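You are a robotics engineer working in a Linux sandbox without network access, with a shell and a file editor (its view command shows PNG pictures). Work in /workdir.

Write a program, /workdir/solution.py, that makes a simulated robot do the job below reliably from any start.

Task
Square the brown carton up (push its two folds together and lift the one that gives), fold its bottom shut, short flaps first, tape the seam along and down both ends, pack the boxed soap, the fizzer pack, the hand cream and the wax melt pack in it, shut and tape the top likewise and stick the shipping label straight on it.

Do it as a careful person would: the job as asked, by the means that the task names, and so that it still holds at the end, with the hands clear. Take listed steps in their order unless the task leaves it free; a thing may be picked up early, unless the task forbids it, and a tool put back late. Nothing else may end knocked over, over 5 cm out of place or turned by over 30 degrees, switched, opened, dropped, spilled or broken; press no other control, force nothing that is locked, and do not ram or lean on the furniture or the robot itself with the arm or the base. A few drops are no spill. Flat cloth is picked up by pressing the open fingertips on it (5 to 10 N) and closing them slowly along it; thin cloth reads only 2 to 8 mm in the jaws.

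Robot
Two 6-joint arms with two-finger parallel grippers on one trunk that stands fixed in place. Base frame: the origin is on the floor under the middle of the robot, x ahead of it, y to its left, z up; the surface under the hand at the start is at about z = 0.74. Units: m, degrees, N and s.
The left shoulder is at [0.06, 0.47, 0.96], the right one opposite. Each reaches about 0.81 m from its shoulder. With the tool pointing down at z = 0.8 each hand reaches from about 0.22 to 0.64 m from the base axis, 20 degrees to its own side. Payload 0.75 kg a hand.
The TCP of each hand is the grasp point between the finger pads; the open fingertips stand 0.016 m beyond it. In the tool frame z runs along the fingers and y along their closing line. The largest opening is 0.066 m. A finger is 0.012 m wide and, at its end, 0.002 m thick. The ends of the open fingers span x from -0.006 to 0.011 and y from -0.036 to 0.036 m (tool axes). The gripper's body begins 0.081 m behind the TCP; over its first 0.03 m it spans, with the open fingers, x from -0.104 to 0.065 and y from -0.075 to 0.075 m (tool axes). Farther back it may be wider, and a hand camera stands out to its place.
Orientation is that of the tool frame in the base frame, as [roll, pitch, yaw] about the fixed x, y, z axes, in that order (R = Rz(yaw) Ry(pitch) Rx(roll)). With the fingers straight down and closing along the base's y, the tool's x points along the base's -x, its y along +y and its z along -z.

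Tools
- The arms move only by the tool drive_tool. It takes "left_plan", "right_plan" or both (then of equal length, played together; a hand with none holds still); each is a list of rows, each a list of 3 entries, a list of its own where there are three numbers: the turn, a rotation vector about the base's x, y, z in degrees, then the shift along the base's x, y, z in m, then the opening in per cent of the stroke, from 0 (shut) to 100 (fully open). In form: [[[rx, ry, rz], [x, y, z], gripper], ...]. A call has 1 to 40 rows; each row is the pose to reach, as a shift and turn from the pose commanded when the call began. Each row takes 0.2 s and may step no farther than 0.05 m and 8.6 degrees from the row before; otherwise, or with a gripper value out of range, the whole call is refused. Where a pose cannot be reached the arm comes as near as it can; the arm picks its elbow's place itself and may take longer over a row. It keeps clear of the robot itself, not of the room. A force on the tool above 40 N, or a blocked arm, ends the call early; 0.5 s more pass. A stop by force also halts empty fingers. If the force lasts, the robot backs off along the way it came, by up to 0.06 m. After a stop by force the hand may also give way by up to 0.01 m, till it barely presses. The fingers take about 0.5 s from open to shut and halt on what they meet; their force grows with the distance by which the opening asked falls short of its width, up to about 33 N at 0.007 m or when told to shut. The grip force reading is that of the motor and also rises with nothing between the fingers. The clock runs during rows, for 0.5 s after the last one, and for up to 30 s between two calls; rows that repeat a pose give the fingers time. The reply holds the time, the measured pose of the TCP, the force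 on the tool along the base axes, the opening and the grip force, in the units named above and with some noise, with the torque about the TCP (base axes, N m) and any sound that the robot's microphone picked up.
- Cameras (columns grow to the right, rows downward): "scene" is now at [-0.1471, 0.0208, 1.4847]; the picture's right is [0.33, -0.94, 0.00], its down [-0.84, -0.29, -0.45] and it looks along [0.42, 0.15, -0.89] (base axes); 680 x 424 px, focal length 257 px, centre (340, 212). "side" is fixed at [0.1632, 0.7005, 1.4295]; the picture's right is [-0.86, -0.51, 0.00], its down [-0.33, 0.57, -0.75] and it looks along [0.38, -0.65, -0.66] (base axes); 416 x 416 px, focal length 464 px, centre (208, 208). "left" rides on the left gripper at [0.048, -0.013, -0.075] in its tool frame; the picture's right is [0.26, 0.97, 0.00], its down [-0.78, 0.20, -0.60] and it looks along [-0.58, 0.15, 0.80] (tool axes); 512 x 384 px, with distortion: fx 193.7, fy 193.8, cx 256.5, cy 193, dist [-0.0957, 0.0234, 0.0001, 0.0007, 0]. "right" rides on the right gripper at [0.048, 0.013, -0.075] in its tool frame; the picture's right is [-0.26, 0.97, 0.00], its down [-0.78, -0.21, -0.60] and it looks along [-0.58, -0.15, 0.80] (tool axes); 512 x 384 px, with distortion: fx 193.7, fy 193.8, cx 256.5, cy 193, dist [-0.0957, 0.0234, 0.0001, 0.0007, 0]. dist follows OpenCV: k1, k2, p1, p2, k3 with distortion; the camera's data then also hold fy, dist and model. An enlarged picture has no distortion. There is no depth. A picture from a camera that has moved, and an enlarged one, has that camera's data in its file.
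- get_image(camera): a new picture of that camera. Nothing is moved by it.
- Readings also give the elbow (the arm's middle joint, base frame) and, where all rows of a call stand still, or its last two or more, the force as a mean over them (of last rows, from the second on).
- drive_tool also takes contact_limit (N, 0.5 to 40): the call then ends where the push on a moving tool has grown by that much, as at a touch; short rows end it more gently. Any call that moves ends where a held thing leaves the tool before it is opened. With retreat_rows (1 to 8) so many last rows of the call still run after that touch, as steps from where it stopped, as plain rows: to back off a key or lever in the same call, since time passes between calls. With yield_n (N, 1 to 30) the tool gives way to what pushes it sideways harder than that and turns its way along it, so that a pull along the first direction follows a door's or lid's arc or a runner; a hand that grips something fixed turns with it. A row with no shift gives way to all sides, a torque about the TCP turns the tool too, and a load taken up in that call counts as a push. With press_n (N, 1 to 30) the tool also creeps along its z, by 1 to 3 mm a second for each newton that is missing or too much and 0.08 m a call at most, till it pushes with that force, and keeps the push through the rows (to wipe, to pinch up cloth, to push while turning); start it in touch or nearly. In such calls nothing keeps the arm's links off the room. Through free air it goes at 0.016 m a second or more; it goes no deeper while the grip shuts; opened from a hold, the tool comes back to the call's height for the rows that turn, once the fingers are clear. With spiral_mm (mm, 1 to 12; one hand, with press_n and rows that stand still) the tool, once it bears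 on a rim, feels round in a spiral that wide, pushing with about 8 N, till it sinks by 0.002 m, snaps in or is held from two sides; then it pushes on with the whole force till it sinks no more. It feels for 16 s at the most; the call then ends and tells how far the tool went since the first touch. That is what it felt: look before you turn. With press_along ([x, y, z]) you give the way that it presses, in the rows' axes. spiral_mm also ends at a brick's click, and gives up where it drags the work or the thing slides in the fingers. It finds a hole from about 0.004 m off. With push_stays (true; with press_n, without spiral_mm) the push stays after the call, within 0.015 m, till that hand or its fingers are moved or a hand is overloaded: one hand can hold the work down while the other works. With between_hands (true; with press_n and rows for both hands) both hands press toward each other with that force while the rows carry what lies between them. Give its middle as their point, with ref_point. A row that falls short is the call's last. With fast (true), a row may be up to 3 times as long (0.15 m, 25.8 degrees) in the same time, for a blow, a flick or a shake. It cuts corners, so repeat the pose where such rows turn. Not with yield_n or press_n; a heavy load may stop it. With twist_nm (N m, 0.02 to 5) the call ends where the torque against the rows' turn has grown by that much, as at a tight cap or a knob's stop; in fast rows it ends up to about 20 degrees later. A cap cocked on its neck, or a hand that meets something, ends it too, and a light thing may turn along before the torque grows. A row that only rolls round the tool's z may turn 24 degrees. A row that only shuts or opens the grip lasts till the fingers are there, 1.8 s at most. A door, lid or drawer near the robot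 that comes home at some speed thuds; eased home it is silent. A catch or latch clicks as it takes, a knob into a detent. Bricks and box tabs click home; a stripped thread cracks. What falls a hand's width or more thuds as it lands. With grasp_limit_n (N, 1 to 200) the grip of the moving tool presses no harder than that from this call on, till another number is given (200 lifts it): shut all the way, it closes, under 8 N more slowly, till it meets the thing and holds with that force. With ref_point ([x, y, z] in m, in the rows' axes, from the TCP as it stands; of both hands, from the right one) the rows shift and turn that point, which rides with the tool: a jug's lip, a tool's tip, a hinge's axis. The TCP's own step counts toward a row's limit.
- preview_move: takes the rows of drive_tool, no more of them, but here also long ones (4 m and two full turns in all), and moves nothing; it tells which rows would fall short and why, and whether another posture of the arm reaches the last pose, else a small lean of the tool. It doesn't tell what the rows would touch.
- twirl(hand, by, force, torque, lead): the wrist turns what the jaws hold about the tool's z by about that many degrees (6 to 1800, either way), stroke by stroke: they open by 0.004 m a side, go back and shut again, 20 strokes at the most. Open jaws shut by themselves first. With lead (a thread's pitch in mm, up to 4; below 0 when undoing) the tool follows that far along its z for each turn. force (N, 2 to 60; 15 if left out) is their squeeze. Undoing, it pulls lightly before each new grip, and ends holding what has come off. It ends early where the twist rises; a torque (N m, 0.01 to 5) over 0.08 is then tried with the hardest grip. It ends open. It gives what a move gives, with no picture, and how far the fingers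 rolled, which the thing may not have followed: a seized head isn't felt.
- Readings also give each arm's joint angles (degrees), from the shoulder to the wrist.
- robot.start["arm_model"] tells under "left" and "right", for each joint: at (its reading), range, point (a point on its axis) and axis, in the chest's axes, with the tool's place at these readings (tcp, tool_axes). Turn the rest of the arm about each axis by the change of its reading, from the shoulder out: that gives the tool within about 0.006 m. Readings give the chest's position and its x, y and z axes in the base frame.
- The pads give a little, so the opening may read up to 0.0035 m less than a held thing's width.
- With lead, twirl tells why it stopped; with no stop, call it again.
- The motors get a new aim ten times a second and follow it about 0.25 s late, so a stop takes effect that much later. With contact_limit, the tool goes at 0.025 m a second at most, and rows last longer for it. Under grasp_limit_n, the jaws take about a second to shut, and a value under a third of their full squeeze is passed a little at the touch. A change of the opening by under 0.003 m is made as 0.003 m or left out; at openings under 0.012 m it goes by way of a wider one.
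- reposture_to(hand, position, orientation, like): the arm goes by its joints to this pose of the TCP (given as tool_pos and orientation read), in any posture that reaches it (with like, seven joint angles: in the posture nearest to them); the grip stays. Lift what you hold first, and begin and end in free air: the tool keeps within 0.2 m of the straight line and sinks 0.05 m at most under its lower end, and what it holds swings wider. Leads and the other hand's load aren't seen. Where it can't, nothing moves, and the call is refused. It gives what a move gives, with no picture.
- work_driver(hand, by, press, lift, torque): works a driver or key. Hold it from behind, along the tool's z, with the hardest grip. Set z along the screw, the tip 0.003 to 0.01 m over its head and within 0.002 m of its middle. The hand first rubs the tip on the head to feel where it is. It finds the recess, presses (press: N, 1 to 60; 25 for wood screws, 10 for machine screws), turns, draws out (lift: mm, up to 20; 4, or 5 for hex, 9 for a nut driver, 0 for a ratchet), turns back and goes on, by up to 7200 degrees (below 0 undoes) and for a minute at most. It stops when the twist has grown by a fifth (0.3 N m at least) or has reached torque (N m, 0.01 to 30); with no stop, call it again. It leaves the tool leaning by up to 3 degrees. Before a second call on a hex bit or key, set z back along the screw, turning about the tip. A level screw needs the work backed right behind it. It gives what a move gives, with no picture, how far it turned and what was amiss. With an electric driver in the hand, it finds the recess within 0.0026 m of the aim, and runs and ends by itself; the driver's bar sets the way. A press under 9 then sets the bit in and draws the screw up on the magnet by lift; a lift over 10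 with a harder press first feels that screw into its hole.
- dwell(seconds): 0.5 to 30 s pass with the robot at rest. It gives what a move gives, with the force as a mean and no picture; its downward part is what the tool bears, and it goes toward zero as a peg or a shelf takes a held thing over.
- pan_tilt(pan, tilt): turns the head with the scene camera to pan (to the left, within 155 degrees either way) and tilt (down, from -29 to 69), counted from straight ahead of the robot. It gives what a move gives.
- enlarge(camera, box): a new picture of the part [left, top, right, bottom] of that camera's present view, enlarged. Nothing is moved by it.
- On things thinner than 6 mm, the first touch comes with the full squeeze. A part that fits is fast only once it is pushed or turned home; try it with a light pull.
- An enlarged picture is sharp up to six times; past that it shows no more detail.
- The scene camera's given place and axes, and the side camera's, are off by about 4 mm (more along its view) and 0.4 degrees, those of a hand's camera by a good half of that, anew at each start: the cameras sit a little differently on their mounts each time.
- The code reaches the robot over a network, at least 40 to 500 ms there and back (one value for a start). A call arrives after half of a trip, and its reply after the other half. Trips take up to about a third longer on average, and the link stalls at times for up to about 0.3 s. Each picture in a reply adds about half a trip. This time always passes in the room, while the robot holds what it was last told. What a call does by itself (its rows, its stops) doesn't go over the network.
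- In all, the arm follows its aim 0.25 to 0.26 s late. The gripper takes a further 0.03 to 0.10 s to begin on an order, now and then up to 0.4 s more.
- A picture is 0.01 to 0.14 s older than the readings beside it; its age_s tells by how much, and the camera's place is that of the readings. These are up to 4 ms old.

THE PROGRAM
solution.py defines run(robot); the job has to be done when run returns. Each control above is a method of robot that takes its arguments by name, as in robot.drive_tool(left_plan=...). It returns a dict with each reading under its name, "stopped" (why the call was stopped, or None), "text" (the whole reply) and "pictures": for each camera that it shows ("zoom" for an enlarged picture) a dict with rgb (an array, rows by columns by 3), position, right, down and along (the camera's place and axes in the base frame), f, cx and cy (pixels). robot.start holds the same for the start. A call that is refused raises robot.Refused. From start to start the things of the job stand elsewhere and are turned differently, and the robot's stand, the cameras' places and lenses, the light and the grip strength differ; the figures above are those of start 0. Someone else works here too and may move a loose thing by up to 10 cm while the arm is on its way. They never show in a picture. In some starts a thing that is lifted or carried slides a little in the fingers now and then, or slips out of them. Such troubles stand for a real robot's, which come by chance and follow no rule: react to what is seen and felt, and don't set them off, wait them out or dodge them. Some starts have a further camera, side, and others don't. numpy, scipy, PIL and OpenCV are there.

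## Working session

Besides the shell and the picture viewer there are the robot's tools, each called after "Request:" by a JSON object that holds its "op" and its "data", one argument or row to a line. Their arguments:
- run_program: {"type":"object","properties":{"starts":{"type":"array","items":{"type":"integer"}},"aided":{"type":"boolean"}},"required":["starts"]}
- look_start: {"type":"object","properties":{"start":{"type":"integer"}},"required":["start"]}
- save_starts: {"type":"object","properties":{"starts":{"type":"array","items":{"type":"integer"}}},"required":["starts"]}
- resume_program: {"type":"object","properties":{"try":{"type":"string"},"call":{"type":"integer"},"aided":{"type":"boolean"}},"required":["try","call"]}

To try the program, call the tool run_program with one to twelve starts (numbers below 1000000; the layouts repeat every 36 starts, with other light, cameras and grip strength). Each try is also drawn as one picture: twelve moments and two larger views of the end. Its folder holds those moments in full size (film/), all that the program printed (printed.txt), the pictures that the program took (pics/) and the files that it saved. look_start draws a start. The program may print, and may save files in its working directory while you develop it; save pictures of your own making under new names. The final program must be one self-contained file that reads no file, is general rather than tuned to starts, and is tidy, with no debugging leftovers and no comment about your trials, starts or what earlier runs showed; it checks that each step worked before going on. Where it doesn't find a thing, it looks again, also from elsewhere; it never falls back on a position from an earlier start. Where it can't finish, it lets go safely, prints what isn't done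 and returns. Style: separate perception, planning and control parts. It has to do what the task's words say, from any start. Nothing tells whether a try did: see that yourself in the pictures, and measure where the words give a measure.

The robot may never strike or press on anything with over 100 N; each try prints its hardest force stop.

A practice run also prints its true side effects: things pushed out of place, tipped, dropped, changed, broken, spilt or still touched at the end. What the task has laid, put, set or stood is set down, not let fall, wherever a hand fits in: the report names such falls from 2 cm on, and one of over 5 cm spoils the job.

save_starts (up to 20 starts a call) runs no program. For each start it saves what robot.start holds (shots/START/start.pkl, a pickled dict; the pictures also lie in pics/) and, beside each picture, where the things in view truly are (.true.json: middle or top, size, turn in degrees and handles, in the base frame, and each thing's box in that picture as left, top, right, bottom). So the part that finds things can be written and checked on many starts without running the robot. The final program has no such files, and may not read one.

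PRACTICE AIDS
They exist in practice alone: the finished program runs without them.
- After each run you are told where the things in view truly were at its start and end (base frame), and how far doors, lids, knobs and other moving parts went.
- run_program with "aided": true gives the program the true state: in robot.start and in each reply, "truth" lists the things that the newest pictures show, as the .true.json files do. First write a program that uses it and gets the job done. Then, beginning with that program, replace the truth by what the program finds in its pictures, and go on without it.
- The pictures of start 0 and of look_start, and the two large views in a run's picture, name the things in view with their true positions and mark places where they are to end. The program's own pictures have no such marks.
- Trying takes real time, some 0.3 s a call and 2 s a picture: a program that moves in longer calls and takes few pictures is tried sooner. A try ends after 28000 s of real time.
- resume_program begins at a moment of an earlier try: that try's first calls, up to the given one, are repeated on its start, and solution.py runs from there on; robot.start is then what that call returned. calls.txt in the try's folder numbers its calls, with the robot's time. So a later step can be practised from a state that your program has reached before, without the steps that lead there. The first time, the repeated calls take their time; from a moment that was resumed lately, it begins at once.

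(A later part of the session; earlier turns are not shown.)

View /tmp/a.png

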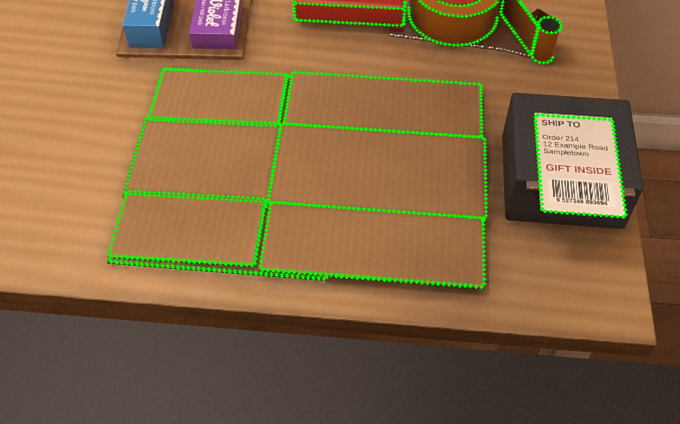

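```bash
cd /workdir && ls && wc -l src/*.py
```

```text
build.py
dev
dry.py
m.py
pics
runs
shots
solution.py
src
start0
   213 src/control.py
   112 src/finding.py
   186 src/fitting.py
   143 src/geometry.py
   550 src/job.py
   371 src/planning.py
   290 src/routes.py
   228 src/things.py
   207 src/vision.py
   289 src/worker.py
  2589 total
```

```bash
cd /workdir && cat src/job.py
```

```text
from worker import *

# ======================================================================
# The job, step by step
# ======================================================================

ATTEMPTS, SLIPS = 4, 8  # failures and slips that a step may have
SHORT_WALLS, LONG_WALLS = (0, 1), (2, 3)
GUN_WEIGHT, GUN_MASS_CENTRE = 5.2, np.array([-0.017, -0.014, -0.003])


class Job(Worker):

    def __init__(self, robot):
        super().__init__(robot)
        self.gun_home, self.attempt = None, 0
        self.turning = None  # the carton before and after the turn that it is being given

    @property
    def carton(self):
        return self.things["carton"]

    def steps(self):
        return [("look round", self.look_round),
                ("square the carton up", self.square_up),
                ("stand it bottom up", lambda: self.stand_up(shut=False)),
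                ("fold the bottom shut", self.fold_flaps),
                ("tape the bottom", self.tape_seam),
                ("lay the carton down", self.lay_down),
                ("stand it upright", lambda: self.stand_up(shut=True)),
                ("spread the top flaps", self.spread_flaps),
                ("pack the four things", self.pack_all),
                ("fold the top shut", self.fold_flaps),
                ("tape the top", self.tape_seam),
                ("put the tape gun back", self.return_gun),
                ("stick the label on", self.stick_label)]

    def carry_out(self, name, step):
        """Try a step a few times; tells whether it worked."""
        self.turning, self.attempt, slips = None, 0, 0
        while self.attempt - slips < ATTEMPTS and slips < SLIPS:
            try:
                step()
                return True
            except (Failure, self.robot.Refused) as trouble:
                print(f"Trying to {name}: {trouble}.")
                self.robot.say("TROUBLE", __import__("traceback").format_exc(limit=-3))
                for _ in range(2):
                    with contextlib.suppress(Failure, self.robot.Refused):
                        self.back_off()
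                        break
                if isinstance(trouble, Spoilt):
                    break
                self.attempt, slips = self.attempt + 1, slips + isinstance(trouble, Slipped)
        return False

    def look_round(self):
        self.calibrate()
        self.seek("carton", find_flat_carton, (0.35, 0.05, TABLE), 0.7)
        self.gun_home = self.seek("gun", find_gun, (0.62, -0.08, TABLE), 0.6)
        self.seek("label", find_label, (0.38, -0.25, FEEDER_TOP), 0.45)
        for name in PACKS:
            self.seek(name, lambda sights, others: find_pack(name, sights, others, lambda spot: TABLE + BOARD), (0.53, 0.28, TABLE), 0.75)
        self.bench = Bench(self.things, find_bench_edge(self.look((0.28, 0.07, TABLE), 0.6)))

    # ---- squaring up

    def square_up(self):
        if self.attempt:
            self.inspect_carton(*(self.carton.changed(shear) for shear in (2, 30, 85)), shears=np.arange(2, 125, 3))
            if 70 < self.carton.shear < 110:
                return
        self.slide_carton()
        floors = self.feel_table()
        self.open_carton(floors)
        self.overfold(floors)

    def slide_carton(self):
        """Slide the flat carton to where both hands have room at its folds."""
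        wary = 0.005 * self.attempt
        goal, room = plan_opening(self.bench, wary)
        checked((goal, room), "square the carton up", -0.02)
        for _ in range(3):
            if min(opening_margins(self.bench, self.carton, wary)) > min(room, ROOM) - 0.004 and gap(self.carton, goal) < 0.03:
                break
            spots = plan_sliding(self.carton, goal, self.bench.solids("carton"))
            self.drag("carton", functools.partial(sliding, spots=spots), goal, 4)

    def feel_table(self):
        """Set the fingertips beside the folds; tells how much higher than TABLE each hand finds the table."""
        flat = self.approach("carton", lambda carton: beside_folds(carton, FEELING_GAP, dict.fromkeys(HANDS, 0.03)))
        self.move_both([beside_folds(flat, FEELING_GAP, dict.fromkeys(HANDS, 0.016))], step=0.01)
        self.arms.settle(*HANDS)
        self.move_both([beside_folds(flat, FEELING_GAP, dict.fromkeys(HANDS, 0.006))], step=0.005)
        heights, floors = dict.fromkeys(HANDS, 0.003), {}
        while len(floors) < 2:
            if min(heights.values()) < -0.009:
                raise Failure("the fingertips do not find the table")
            self.move_both([beside_folds(flat, FEELING_GAP, heights, -2 * Z)], step=0.003, hold=2)
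            for hand in set(HANDS) - set(floors):
                if self.arms.force(hand)[2] > 7:
                    floors[hand] = heights[hand] - self.lag(hand)[2]
                else:
                    heights[hand] -= 0.0015
        if max(floors.values()) > 0.006:
            raise Failure("a hand meets something above the table")
        self.move_both([beside_folds(flat, FEELING_GAP, {"left": floors["left"] + 0.0025, "right": floors["right"] + 0.008})], step=0.003)
        self.arms.settle(*HANDS, tolerance=0.0008)
        self.robot.say("floors", floors)
        return floors

    def meet_folds(self, floors):
        """Set the left fingertips down at their fold, and bring the right ones against the very crease of theirs.

        Tells by how much the right hand had to be aimed higher for that.
        """
        flat, lift = self.carton, 0.0
        self.move("left", [left_stop(flat, floors["left"] + 0.003, push=-flat.axes[:, 0])], step=0.005)
        self.move("left", [left_stop(flat, floors["left"], push=-2 * flat.axes[:, 0] - 6 * Z)], step=0.003, hold=2)
        for _ in range(4):
            self.move("right", [opening(flat, floors, 2, 2, lift)["right"]], step=0.005, hold=2)
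            short = self.lag("right")[2] - lift + 0.001
            self.robot.say("short", short)
            if abs(short) < 0.0015:
                break
            lift += short
            self.move("right", [right_fold(flat, 2, floors["right"] + 0.0028 + lift, FEELING_GAP)], step=0.005)
        return lift

    def open_carton(self, floors):
        """Push the folds together and lift the right one."""
        flat, most = self.carton, min(18 + 4 * self.attempt, 26)
        for stage in ([(2, 12, self.meet_folds(floors))], [(10, 12, 0.003)], [(10, most, 0.003)], [(20, most, 0.004)], [(30, 14, 0.004)],
                      [(45, 11, 0.004)], [(60, 9, 0.004), (70, 8, 0.004), (80, 8, 0.004)]):
            self.move_both([opening(flat, floors, *row) for row in stage], step=0.005, hold=2)
            if norm(self.lag("right")) > 0.025:
                raise Failure("the fold did not give")
        middle = lower_crease(flat, 1) - (LENGTH + WIDTH * cosd(80)) / 2 * flat.axes[:, 0]
        if self.inspect_carton(lying_carton(middle, flat.yaw, 80), flat, shears=np.arange(2, 100, 3)).shear < 65:
            raise Failure("the carton has not opened")

    def overfold(self, floors):
        """Bend the creases past square, so that the carton stays open."""
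        tube = tube_from(self.carton)
        left = tube.axes[:, 0]
        self.move("left", [left_stop(self.carton, floors["left"] + 0.002, 0.005), left_stop(self.carton, floors["left"] + 0.009, 0.005)], step=0.004)
        self.move_both([{"left": left_stop(tube, floors["left"] + 0.009, push=-4 * left),
                         "right": right_fold(tube, 80, CARD, push=4 * left - 3 * Z)}], step=0.008, hold=2)
        self.move("right", [overfolding(tube, 82)], step=0.004)
        self.things["carton"] = tube
        self.withdraw("left", 0.015 * left + 0.02 * Z)
        self.park("left")
        self.move("right", [overfolding(tube, angle) for angle in range(84, 136, 3)], step=0.006, hold=10)
        self.move("right", [right_fold(tube, angle, CARD + up) for angle, up in ((130, 0), (120, 0.001), (110, 0.002), (100, 0.004))], step=0.006)
        self.withdraw("right", 0.03 * Z - 0.015 * left)
        if not 70 < self.inspect_carton(tube.changed(shear=85), shears=np.arange(20, 125, 3)).shear < 110:
            raise Failure("the carton does not stay open")

    # ---- turning over

    def stand_up(self, shut):
        """Roll the lying carton onto its far end, by the flap on top of the near one."""
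        self.park("left")
        if self.attempt and self.stands():
            return
        self.review()
        standing = checked(plan_standing(self.bench, shut), "stand the carton up")
        lying = self.approach("carton", lambda carton: {"right": raised(rolling(carton, standing, 0, -0.006, 0.045, 100), 0.06 * Z)})
        self.turning = standing, lying
        self.move("right", [rolling(lying, standing, 0, -0.006, 0.045, 100)])
        self.arms.settle("right")
        self.move("right", [rolling(lying, standing, 0, -0.006, 0, 100)], step=0.01)
        self.move("right", [rolling(lying, standing, 0, -0.006)], hold=4)
        self.robot.say("pinch", self.arms.width("right"))
        self.move("right", [rolling(lying, standing, angle, min(0.018, angle / 800)) for angle in range(5, 91, 5)])
        self.move("right", [rolling(lying, standing, 90, 0.003)], step=0.004)
        self.robot.say("pinch", self.arms.width("right"))
        self.move("right", [rolling(lying, standing, 90, 0.003, 0, 50)], hold=3)
        self.move("right", [rolling(lying, standing, 90, 0, 0.06, 50)])
        if not self.stands():
            raise Failure("the carton still lies on its side")

    def stands(self):
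        """Whether the carton, which was to be turned, stands on an end."""
        return self.inspect_carton(*self.turning or [self.carton], shears=np.arange(60, 121, 3)).axes[2, 2] > 0.7

    def lay_down(self):
        """Take the carton between the hands and tip it onto its side."""
        if self.attempt and not self.stands():
            return
        self.review()
        lying = checked(plan_lying(self.bench), "lay the carton down")
        self.track("carton")
        standing = self.carton
        self.turning = standing, lying
        self.go_both({hand: raised(waypoint, 0.03 * Z) for hand, waypoint in squeezing(standing, 0.03).items()}, WRIST_BEND)
        self.move_both([squeezing(standing, 0.015)], step=0.01)
        self.arms.settle(*HANDS)
        self.move_both([squeezing(standing), squeezing(standing, 0, 9)], step=0.005, hold=2)

        def carry(carried, angle, clear=0.015):
            return squeezing(tipped(standing, lying, carried, angle, clear), 0, 9)

        self.move_both([carry(0, 0)], step=0.004, hold=0)
        self.move_both([carry(part, 0) for part in np.linspace(0.1, 1, 10)] + [carry(1, angle) for angle in range(5, 91, 5)])
        self.move_both([carry(1, 90, 0)], step=0.004)
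        down = tipped(standing, lying, 1, 90, 0)
        self.move_both([squeezing(down), squeezing(down, 0.02)], step=0.006)
        self.move_both([{hand: raised(waypoint, 0.08 * Z) for hand, waypoint in squeezing(down, 0.025).items()}])
        if self.stands():
            raise Failure("the carton still stands")

    # ---- flaps

    def fold_flaps(self):
        self.fold_short_flaps()
        self.fold_long_flaps()

    def fold_short_flaps(self):
        """Bend the short flaps in past level and hold them there, till they stay down."""
        most = np.full(2, 145.0)
        for enough in (85, 84, 80):
            carton = self.approach("carton", lambda carton: short_flaps(carton, 0, 0, 0.04, 0.11))
            begin = int(max(0, carton.flaps[1, :2].min() - 10))
            self.move_both([short_flaps(carton, angle, off=0.015) for angle in (*range(0, begin, 20), begin)])
            self.arms.settle(*HANDS)
            self.move_both([short_flaps(carton, np.minimum(angle, most), np.interp(angle, [0, 40], [1, 4]))
                            for angle in np.arange(begin, most.max() + 5, 5)], step=0.006, hold=2)
            self.wait(20)
            self.move_both([short_flaps(carton, angle) for angle in range(140, 74, -10)]
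                           + [short_flaps(carton, 75, off=0.06), short_flaps(carton, 20, 0, 0.06, 0.12)], step=0.01)
            rest = self.inspect_carton(carton.changed(90).folded(85, carton.flaps[1, 2]), walls=SHORT_WALLS,
                                       angles=np.arange(0, 130, 3), hands=HANDS).flaps[1, :2]
            if rest.min() >= enough:
                return
            most = np.minimum(most + np.clip(90 - rest, 0, 7), 155)
        raise Failure("the short flaps do not stay down")

    def fold_long_flaps(self):
        begin = int(min(0, self.carton.flaps[1, 2:].min()))
        carton = self.approach("carton", lambda carton: long_flaps(carton, 0, 0, 0.03 - begin * 0.0016, 0.13))
        self.move_both([long_flaps(carton, begin, 0, 0.03, 0.11), long_flaps(carton, begin, off=0.015 - begin * 0.0002)])
        self.arms.settle(*HANDS)
        for angles in (range(begin, 41, 5), range(45, 91, 5)):
            self.move_both([long_flaps(carton, angle, np.interp(angle - begin, [0, 30], [1, 3]) + np.interp(angle, [-30, 30], [0, 3]))
                            for angle in angles], step=0.005)
            self.robot.say("lag", [self.lag(h) for h in HANDS])
            if max(norm(self.lag(hand)) for hand in HANDS) > 0.022:
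                raise Failure("the long flaps jam on the short ones")
        self.wait(10)
        self.move_both([long_flaps(carton, angle) for angle in range(85, 29, -10)] + [long_flaps(carton, 30, 0, 0.04, 0.1)], step=0.008)
        if self.inspect_carton(carton.folded(90, 48), walls=LONG_WALLS, angles=np.arange(-70, 92, 3)).flaps[1, 2:].min() < 35:
            raise Failure("the long flaps spring back too far")

    def spread_flaps(self):
        """Bend the long top flaps outward, out of the way of the packing hand."""
        carton = self.approach("carton", lambda carton: spreading(carton, 0, 0, 0.012, 0.12))
        self.move_both([spreading(carton, 0, off=0.012)])
        self.arms.settle(*HANDS)
        self.move_both([spreading(carton, angle, np.interp(angle, [0, 30], [1, 5])) for angle in range(0, 106, 5)], step=0.005)
        self.wait(3)
        self.move_both([spreading(carton, angle) for angle in range(95, 29, -10)] + [spreading(carton, 30, 0, 0.02, 0.12)], step=0.008)
        self.things["carton"] = carton.folded(0, -58)
        self.park("right")
        if self.inspect_carton(self.carton, walls=LONG_WALLS, angles=np.arange(-100, 40, 3)).flaps[1, 2:].max() > -35:
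            raise Failure("the long flaps are still in the way")

    # ---- taping

    def tape_seam(self):
        self.park("right")
        if not self.held["left"]:
            self.take_gun()
        self.run_tape()
        self.put_back("left")
        self.check_tape()

    def take_gun(self):
        """Take the gun by its handle, dragging it within reach first."""
        self.review()
        self.track("gun")
        for enough in (0.004, 0.003, 0.001, 0.0, 0.0):
            option, room = plan_gun(gun_options(self.bench, may_drag=False), self.carton)
            if room < enough:
                self.shift_gun(checked(plan_gun(gun_options(self.bench), self.carton), "take the tape gun")[0])
                continue
            tool, tilt, _ = option
            self.go("left", raised(gun_grasp(tool, tilt), 0.05 * Z))
            self.arms.settle("left")
            if self.track("gun", "left") < 0.012:
                break
        else:
            raise Failure("the tape gun cannot be brought within reach")
        tool = self.things["gun"]
        grasp = gun_grasp(tool, tilt)
        self.move("left", [grasp], step=0.006, hold=2)
        self.move("left", [gun_grasp(tool, tilt, 0)], hold=5, grasp_limit_n=14)
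        self.robot.say("gun width", self.arms.width("left"), "tilt", tilt)
        self.feel_gun()
        self.pick_up("left", "gun", usual_hold(), grasp)
        self.hold_gun(usual_hold())
        self.move("left", [raised(grasp, (0.012 + 0.2 * sind(GUN_SWIVEL - tilt)) * Z, 0)], step=0.005, hold=2)
        self.move("left", [(None,)], hold=3, grasp_limit_n=200)
        self.move("left", [raised(grasp, 0.16 * Z - 0.04 * tool.axes[:, 0], 0)], step=0.01, hold=3)
        self.check_gun()

    def push_gun(self):
        """Push the gun along by the end of its handle."""
        way = checked(plan_gun_push(self.things["gun"], self.bench.solids("gun")), "push the tape gun")
        tool = self.approach("gun", lambda tool: {"left": behind_handle(tool, 0.015, 0.05)})
        self.move("left", [behind_handle(tool, 0.015), behind_handle(tool, 0, force=3), behind_handle(tool, -way, force=3)], step=0.007)
        self.move("left", [behind_handle(tool, 0.012 - way), behind_handle(tool, 0.012 - way, 0.05)], step=0.01)
        self.things["gun"] = tool.shifted(way * tool.axes[:, 0], 0)
        self.track("gun")

    def shift_gun(self, goal):
        """Pinch the knob on the gun's hub with the right hand, and drag the gun to a goal."""
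        def plan(tool):
            return plan_stance(tool, goal, self.bench.solids("gun"))

        for _ in range(3):
            if beyond_knob_reach(self.things["gun"]) > 0.004:
                self.push_gun()
        self.park("left")
        stance = checked(plan(self.things["gun"]), "drag the tape gun")
        tool = self.approach("gun", lambda tool: {"right": at_knob(tool, stance, 0.03, opening=75)}, "right")
        self.move("right", [at_knob(tool, stance, 0.008, opening=75), at_knob(tool, stance, 0, -4 * Z, 75)], step=0.005, hold=2)
        self.move("right", [at_knob(tool, stance, 0, -3 * Z)], hold=5, grasp_limit_n=30)
        if abs(self.arms.width("right") - KNOB_WIDTH) > 0.005:
            raise Slipped("the tape gun's knob is not between the fingers")
        self.pull(lambda pose, *row: {"right": at_knob(pose, stance, *row)}, tool, goal, 3)
        self.move("right", [(self.arms.pose("right")[0], None, None, 0 * Z), (None, None, 75)], hold=3)
        self.withdraw("right", 0.04 * Z)
        self.things["gun"] = goal
        self.track("gun", "right")
        self.park("right")

    def hold_gun(self, held):
        self.held["left"] = "gun", held
        self.arms.load["left"], self.arms.point["left"] = (GUN_WEIGHT, held.at(GUN_MASS_CENTRE)), held.at(ROLLER)

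    def feel_gun(self):
        if not 0.015 < self.arms.width("left") < 0.03:
            raise Failure("the tape gun's handle is not between the fingers")

    def check_gun(self):
        self.feel_gun()
        self.check_hold("left", self.glance("left"), np.outer((-5, -2.5, 0, 2.5, 5), Z))
        self.hold_gun(self.held["left"][1])
        t = in_hand(Thing([], np.zeros(3), np.eye(3)), self.held["left"][1].place, self.held["left"][1].axes)  # dev
        self.robot.say("tcp in gun", t.place * 1000, "swivel", np.degrees(np.arctan2(t.axes[0, 2], -t.axes[2, 2])))

    def run_tape(self):
        """Hold the flaps down with the right hand and run the gun up the near wall, along the seam and down the far wall."""
        carton = self.carton

        def stroke(*rows, step=0.003, swing=2):
            """Tells where the roller has got to, from the seam's middle."""
            self.move("left", [taping(carton, self.held["left"][1], *row) for row in rows], step=step, swing=swing, hold=2)
            self.feel_gun()
            r = (self.carried("left").at(ROLLER) - seam_middle(carton)) @ carton.axes
            self.robot.say("roller", (r * 1000).round(), "F", self.arms.force("left"))
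            return r

        def hold(*rows, step):
            self.move("right", [holding_shut(carton, *row) for row in rows], step=step, hold=2)

        self.go("left", taping(carton, self.held["left"][1], 0, 0.08, 85, aside=0.2))
        carton = self.approach("carton", lambda carton: {"right": holding_shut(carton, 0.07, 0.075)})
        hold((0.07, 0.036, 2), (0.07, 0.002, 8), step=0.004)
        hold(*[(0.07, 0.002, 8, twist) for twist in range(5, 46, 5)], (0.07, 0.002, 16, 45), step=0.03)
        carton = self.inspect_carton(carton.folded(90, 90))
        stroke((-0.08, 0.075, 90, (0, 0), 0, 0.16), (-0.145, 0.055, 90, (0, 0), 0, 0.05), (-0.145, 0.025, 90), (-0.145, -0.05, 90), step=0.015, swing=4)
        self.arms.settle("left")
        self.check_gun()
        wall = HALF_LENGTH + ROLLER_RADIUS
        stroke((-wall, -0.057, 90), (-wall, -0.057, 90, (9, 0)), (-wall, -0.002, 90, (9, 1)))
        for up in np.arange(0.013, 0.03, 0.004):
            if stroke((-wall, up, 90, (9, 1)))[2] > 0.009:
                if stroke((-0.112, up + 0.002, 90, (5, -1)), (-0.1, 0.015, 90, (3, -8)), (-0.085, 0.015, 90, (2, -11)))[0] > -0.096:
                    break
        else:
            raise Failure("the tape gun's roller does not get over the carton's edge")
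        stroke((-0.065, 0.015, 90, (2, -11)))
        hold((0.07, 0.004, 0, 45), (0.07, 0.024, 0, 45), (0.07, 0.054, 0, 45, -0.12), (-0.03, 0.084, 0, 30, -0.17), step=0.01)
        stroke((0, 0.015, 65, (2, -10)), (0.08, 0.015, 40, (2, -9)))
        self.track("carton")
        carton = self.carton
        hold((-0.06, 0.034), step=0.03)
        hold((-0.06, 0.002, 16), step=0.005)
        stroke((0.1, 0.015, 27, (2, -8), -1), (0.12, 0.015, 27, (1, -5), -1), (0.14, 0.011, 28, (0, -1)))
        for depth in (-0.014, -0.025):
            if stroke((0.143, depth, 30), (wall, depth, 31, (-3, -1)), (wall, depth + 0.003, 33, (-7, -1), 1))[0] > wall - 0.022:
                break
            stroke((0.143, 0.015, 28))
        stroke((wall, -0.052, 33, (-8, -2), 1))
        stroke((wall, -0.052, 45, (-7, -1), 1), (wall, -0.052, 58, (-6, 0), 1))
        stroke((0.16, -0.047, 58, (0, 0), 1), (0.2, 0.055, 58, (0, 0), 1), step=0.006)
        self.withdraw("right", 0.05 * Z)
        self.park("right")

    def check_tape(self):
        carton = self.carton
        far_wall = carton.at(np.array([HALF_LENGTH, 0, 0.03]))
        sights = [self.look_from("left", far_wall, carton.axes[:, 0]), self.look(carton.place, 0.4)]
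        carton = self.things["carton"] = find_carton(sights[1:], self.round_about("carton"), [carton]) or carton
        cover = tape_cover(sights, carton, [])
        self.robot.say("tape", cover)
        if (cover < 0.6).any():
            raise Failure("the tape does not cover the seam and both ends")

    def return_gun(self):
        self.track("gun")
        home = nearer("right", self.gun_home, beyond_knob_reach(self.gun_home))
        for _ in range(2):
            if gap(self.things["gun"], home) > 0.025:
                self.shift_gun(home)
        if gap(self.things["gun"], self.gun_home) > 0.06:
            raise Failure("the tape gun is not back in its place")

    # ---- packing

    def pack_all(self):
        self.park("right")
        self.review()
        for name in sorted(set(PACKS) - self.packed, key=lambda name: norm(self.things[name].place - shoulder("left"))):
            self.take_pack(name)
            self.place_pack(name)

    def take_pack(self, name):
        def plan(item):
            return plan_pack_grasp(item, self.bench.solids(name, "board"))

        if plan(self.things[name])[1] < 0.003:
            goal = checked(plan_pack_drag(self.things[name], self.bench.solids(name, "board")), f"pull the {name} nearer")
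            self.drag(name, dragging, goal, 4, "left")
        item = self.approach(name, lambda item: {"left": drawn_up(checked(plan(item), f"take the {name}")[0], 0.04)}, "left")
        grasp, held = checked(plan(item), f"take the {name}")
        self.move("left", [drawn_up(grasp, 0.022)], step=0.008)
        self.arms.settle("left")
        self.move("left", [grasp], step=0.005)
        if self.lag("left")[2] < -0.009:
            raise Failure(f"the fingers have come down on the {name}")
        self.move("left", [raised(grasp, 0 * Z, 0)], hold=6, grasp_limit_n=12)
        self.robot.say("pack width", self.arms.width("left"))
        self.feel_pack(name, held)
        self.pick_up("left", name, held, grasp)
        self.move("left", [raised(grasp, 0.05 * Z, 0)], step=0.012)

    def feel_pack(self, name, held):
        if abs(self.arms.width("left") - gripped_width(held)) > 0.009:
            raise Failure(f"the {name} is not between the fingers")

    def place_pack(self, name):
        def plan():
            return checked(plan_pack_place(name, self.held["left"][1], self.carton, self.bench.solids()), f"put the {name} in")

        self.go("left", plan()[0][0])
        self.arms.settle("left")
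        self.feel_pack(name, self.held["left"][1])
        self.check_hold("left", self.glance("left"), (0 * Z, 9 * X, -9 * X, 9 * Z, -9 * Z), lasting=True)
        self.track("carton")
        way, item = plan()
        self.move("left", way[:-1], step=0.015)
        self.set_down("left", way[-1])
        self.move("left", [(None, None, min(100, (self.arms.width("left") + 0.012) / STROKE * 100), 0 * Z)], hold=3)
        self.give_up("left", item)
        self.move("left", way[-2::-1], step=0.015)
        sights = [self.glance("left"), self.look(self.carton.place, 0.4)]
        self.things[name] = best_fit([search(sights, item, 0.03, 30, self.round_about(name))], 0.4)
        if self.things[name] is None:
            self.things[name] = item
            raise Failure(f"the {name} is not seen in the carton")
        self.robot.say("packed off", (self.things[name].place - item.place) @ self.carton.axes * 1000)
        self.packed.add(name)

    # ---- the label

    def stick_label(self):
        self.park("left")
        self.track("carton")
        if not self.held["right"]:
            self.take_label()
        self.lay_label()
        self.park(*HANDS)
        self.track("label")
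        if abs(wrap(self.things["label"].yaw - self.carton.yaw, 180)) > 6:
            raise Spoilt("the label is not straight")

    def take_label(self):
        """Pinch the label's overhanging corner and peel it off the feeder."""
        def plan(sheet):
            return checked(plan_label_pinch(sheet, self.carton), "take the label", 0)

        def hovering(sheet):
            held, peel = plan(sheet)
            return {"right": label_pinch(sheet, held, 70, 0.035, peel)}

        sheet = self.approach("label", hovering, "right")
        held, peel = plan(sheet)
        pinch = label_pinch(sheet, held, 70, 0, peel)
        self.move("right", [raised(pinch, -0.004 * Z)], step=0.005)
        self.arms.settle("right")
        self.move("right", [raised(pinch, 0 * Z, 0)], hold=4, grasp_limit_n=200)
        self.pick_up("right", "label", held, pinch)
        self.move("right", [raised(pinch, 0.02 * Z, 0)], step=0.003)
        self.move("right", [raised(label_pinch(sheet, held), 0.085 * Z)], step=0.004)

    def lay_label(self):
        """Lower the label till its free end lies on the carton, press that on, slip the fingers out and press the rest."""
        def pinching(up, *row):
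            return raised(label_pinch(goal, self.held["right"][1], *row), up * Z + 0.003 * (up > 0.02) * goal.axes[:, 0])

        def press(*places):
            self.move("left", [label_pressing(goal, along, *row) for along in places
                               for row in ((0.015,), (0.003,), (0, 8), (0, 8), (0.003,), (0.015,))][:-2], step=0.005, hold=2)

        for _ in range(4):
            goal = label_goal(self.carton)
            self.go("right", pinching(0.065))
            self.arms.settle("right")
            slid = self.check_hold("right", self.look(self.carried("right").place, 0.25), np.outer((-5, -9, -13), X))
            self.robot.say("label slid", slid)
            if max(slid, self.track("carton")) < 0.008:
                break
        goal = label_goal(self.carton)
        self.move("right", [pinching(0.06), pinching(0.025), pinching(0.009)], step=0.003)
        away = [pinching(0.013, 20), pinching(0.013, 20, 0.05), pinching(0.06, 20, 0.1)]
        self.give_up("right", goal)
        self.go("left", label_pressing(goal, 0.038, 0.06))
        self.arms.settle("left")
        press(0.042, 0.015)
        self.move("right", away[:1], hold=3)
        self.move("right", away[1:2], step=0.003)
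        self.move("right", away[2:])
        self.withdraw("left", 0.015 * Z)
        press(-0.005, -0.038)
        self.withdraw("left", 0.05 * Z)


def run(robot):
    job = Job(robot)
    steps = job.steps()
    undone = [name for name, _ in steps]
    for name, step in steps:
        if job.carry_out(name, step):
            undone.remove(name)
        elif step != job.return_gun:
            break
    print("Not done: " + "; ".join(undone) + "." if undone else "The carton is packed, taped and labelled.")
```

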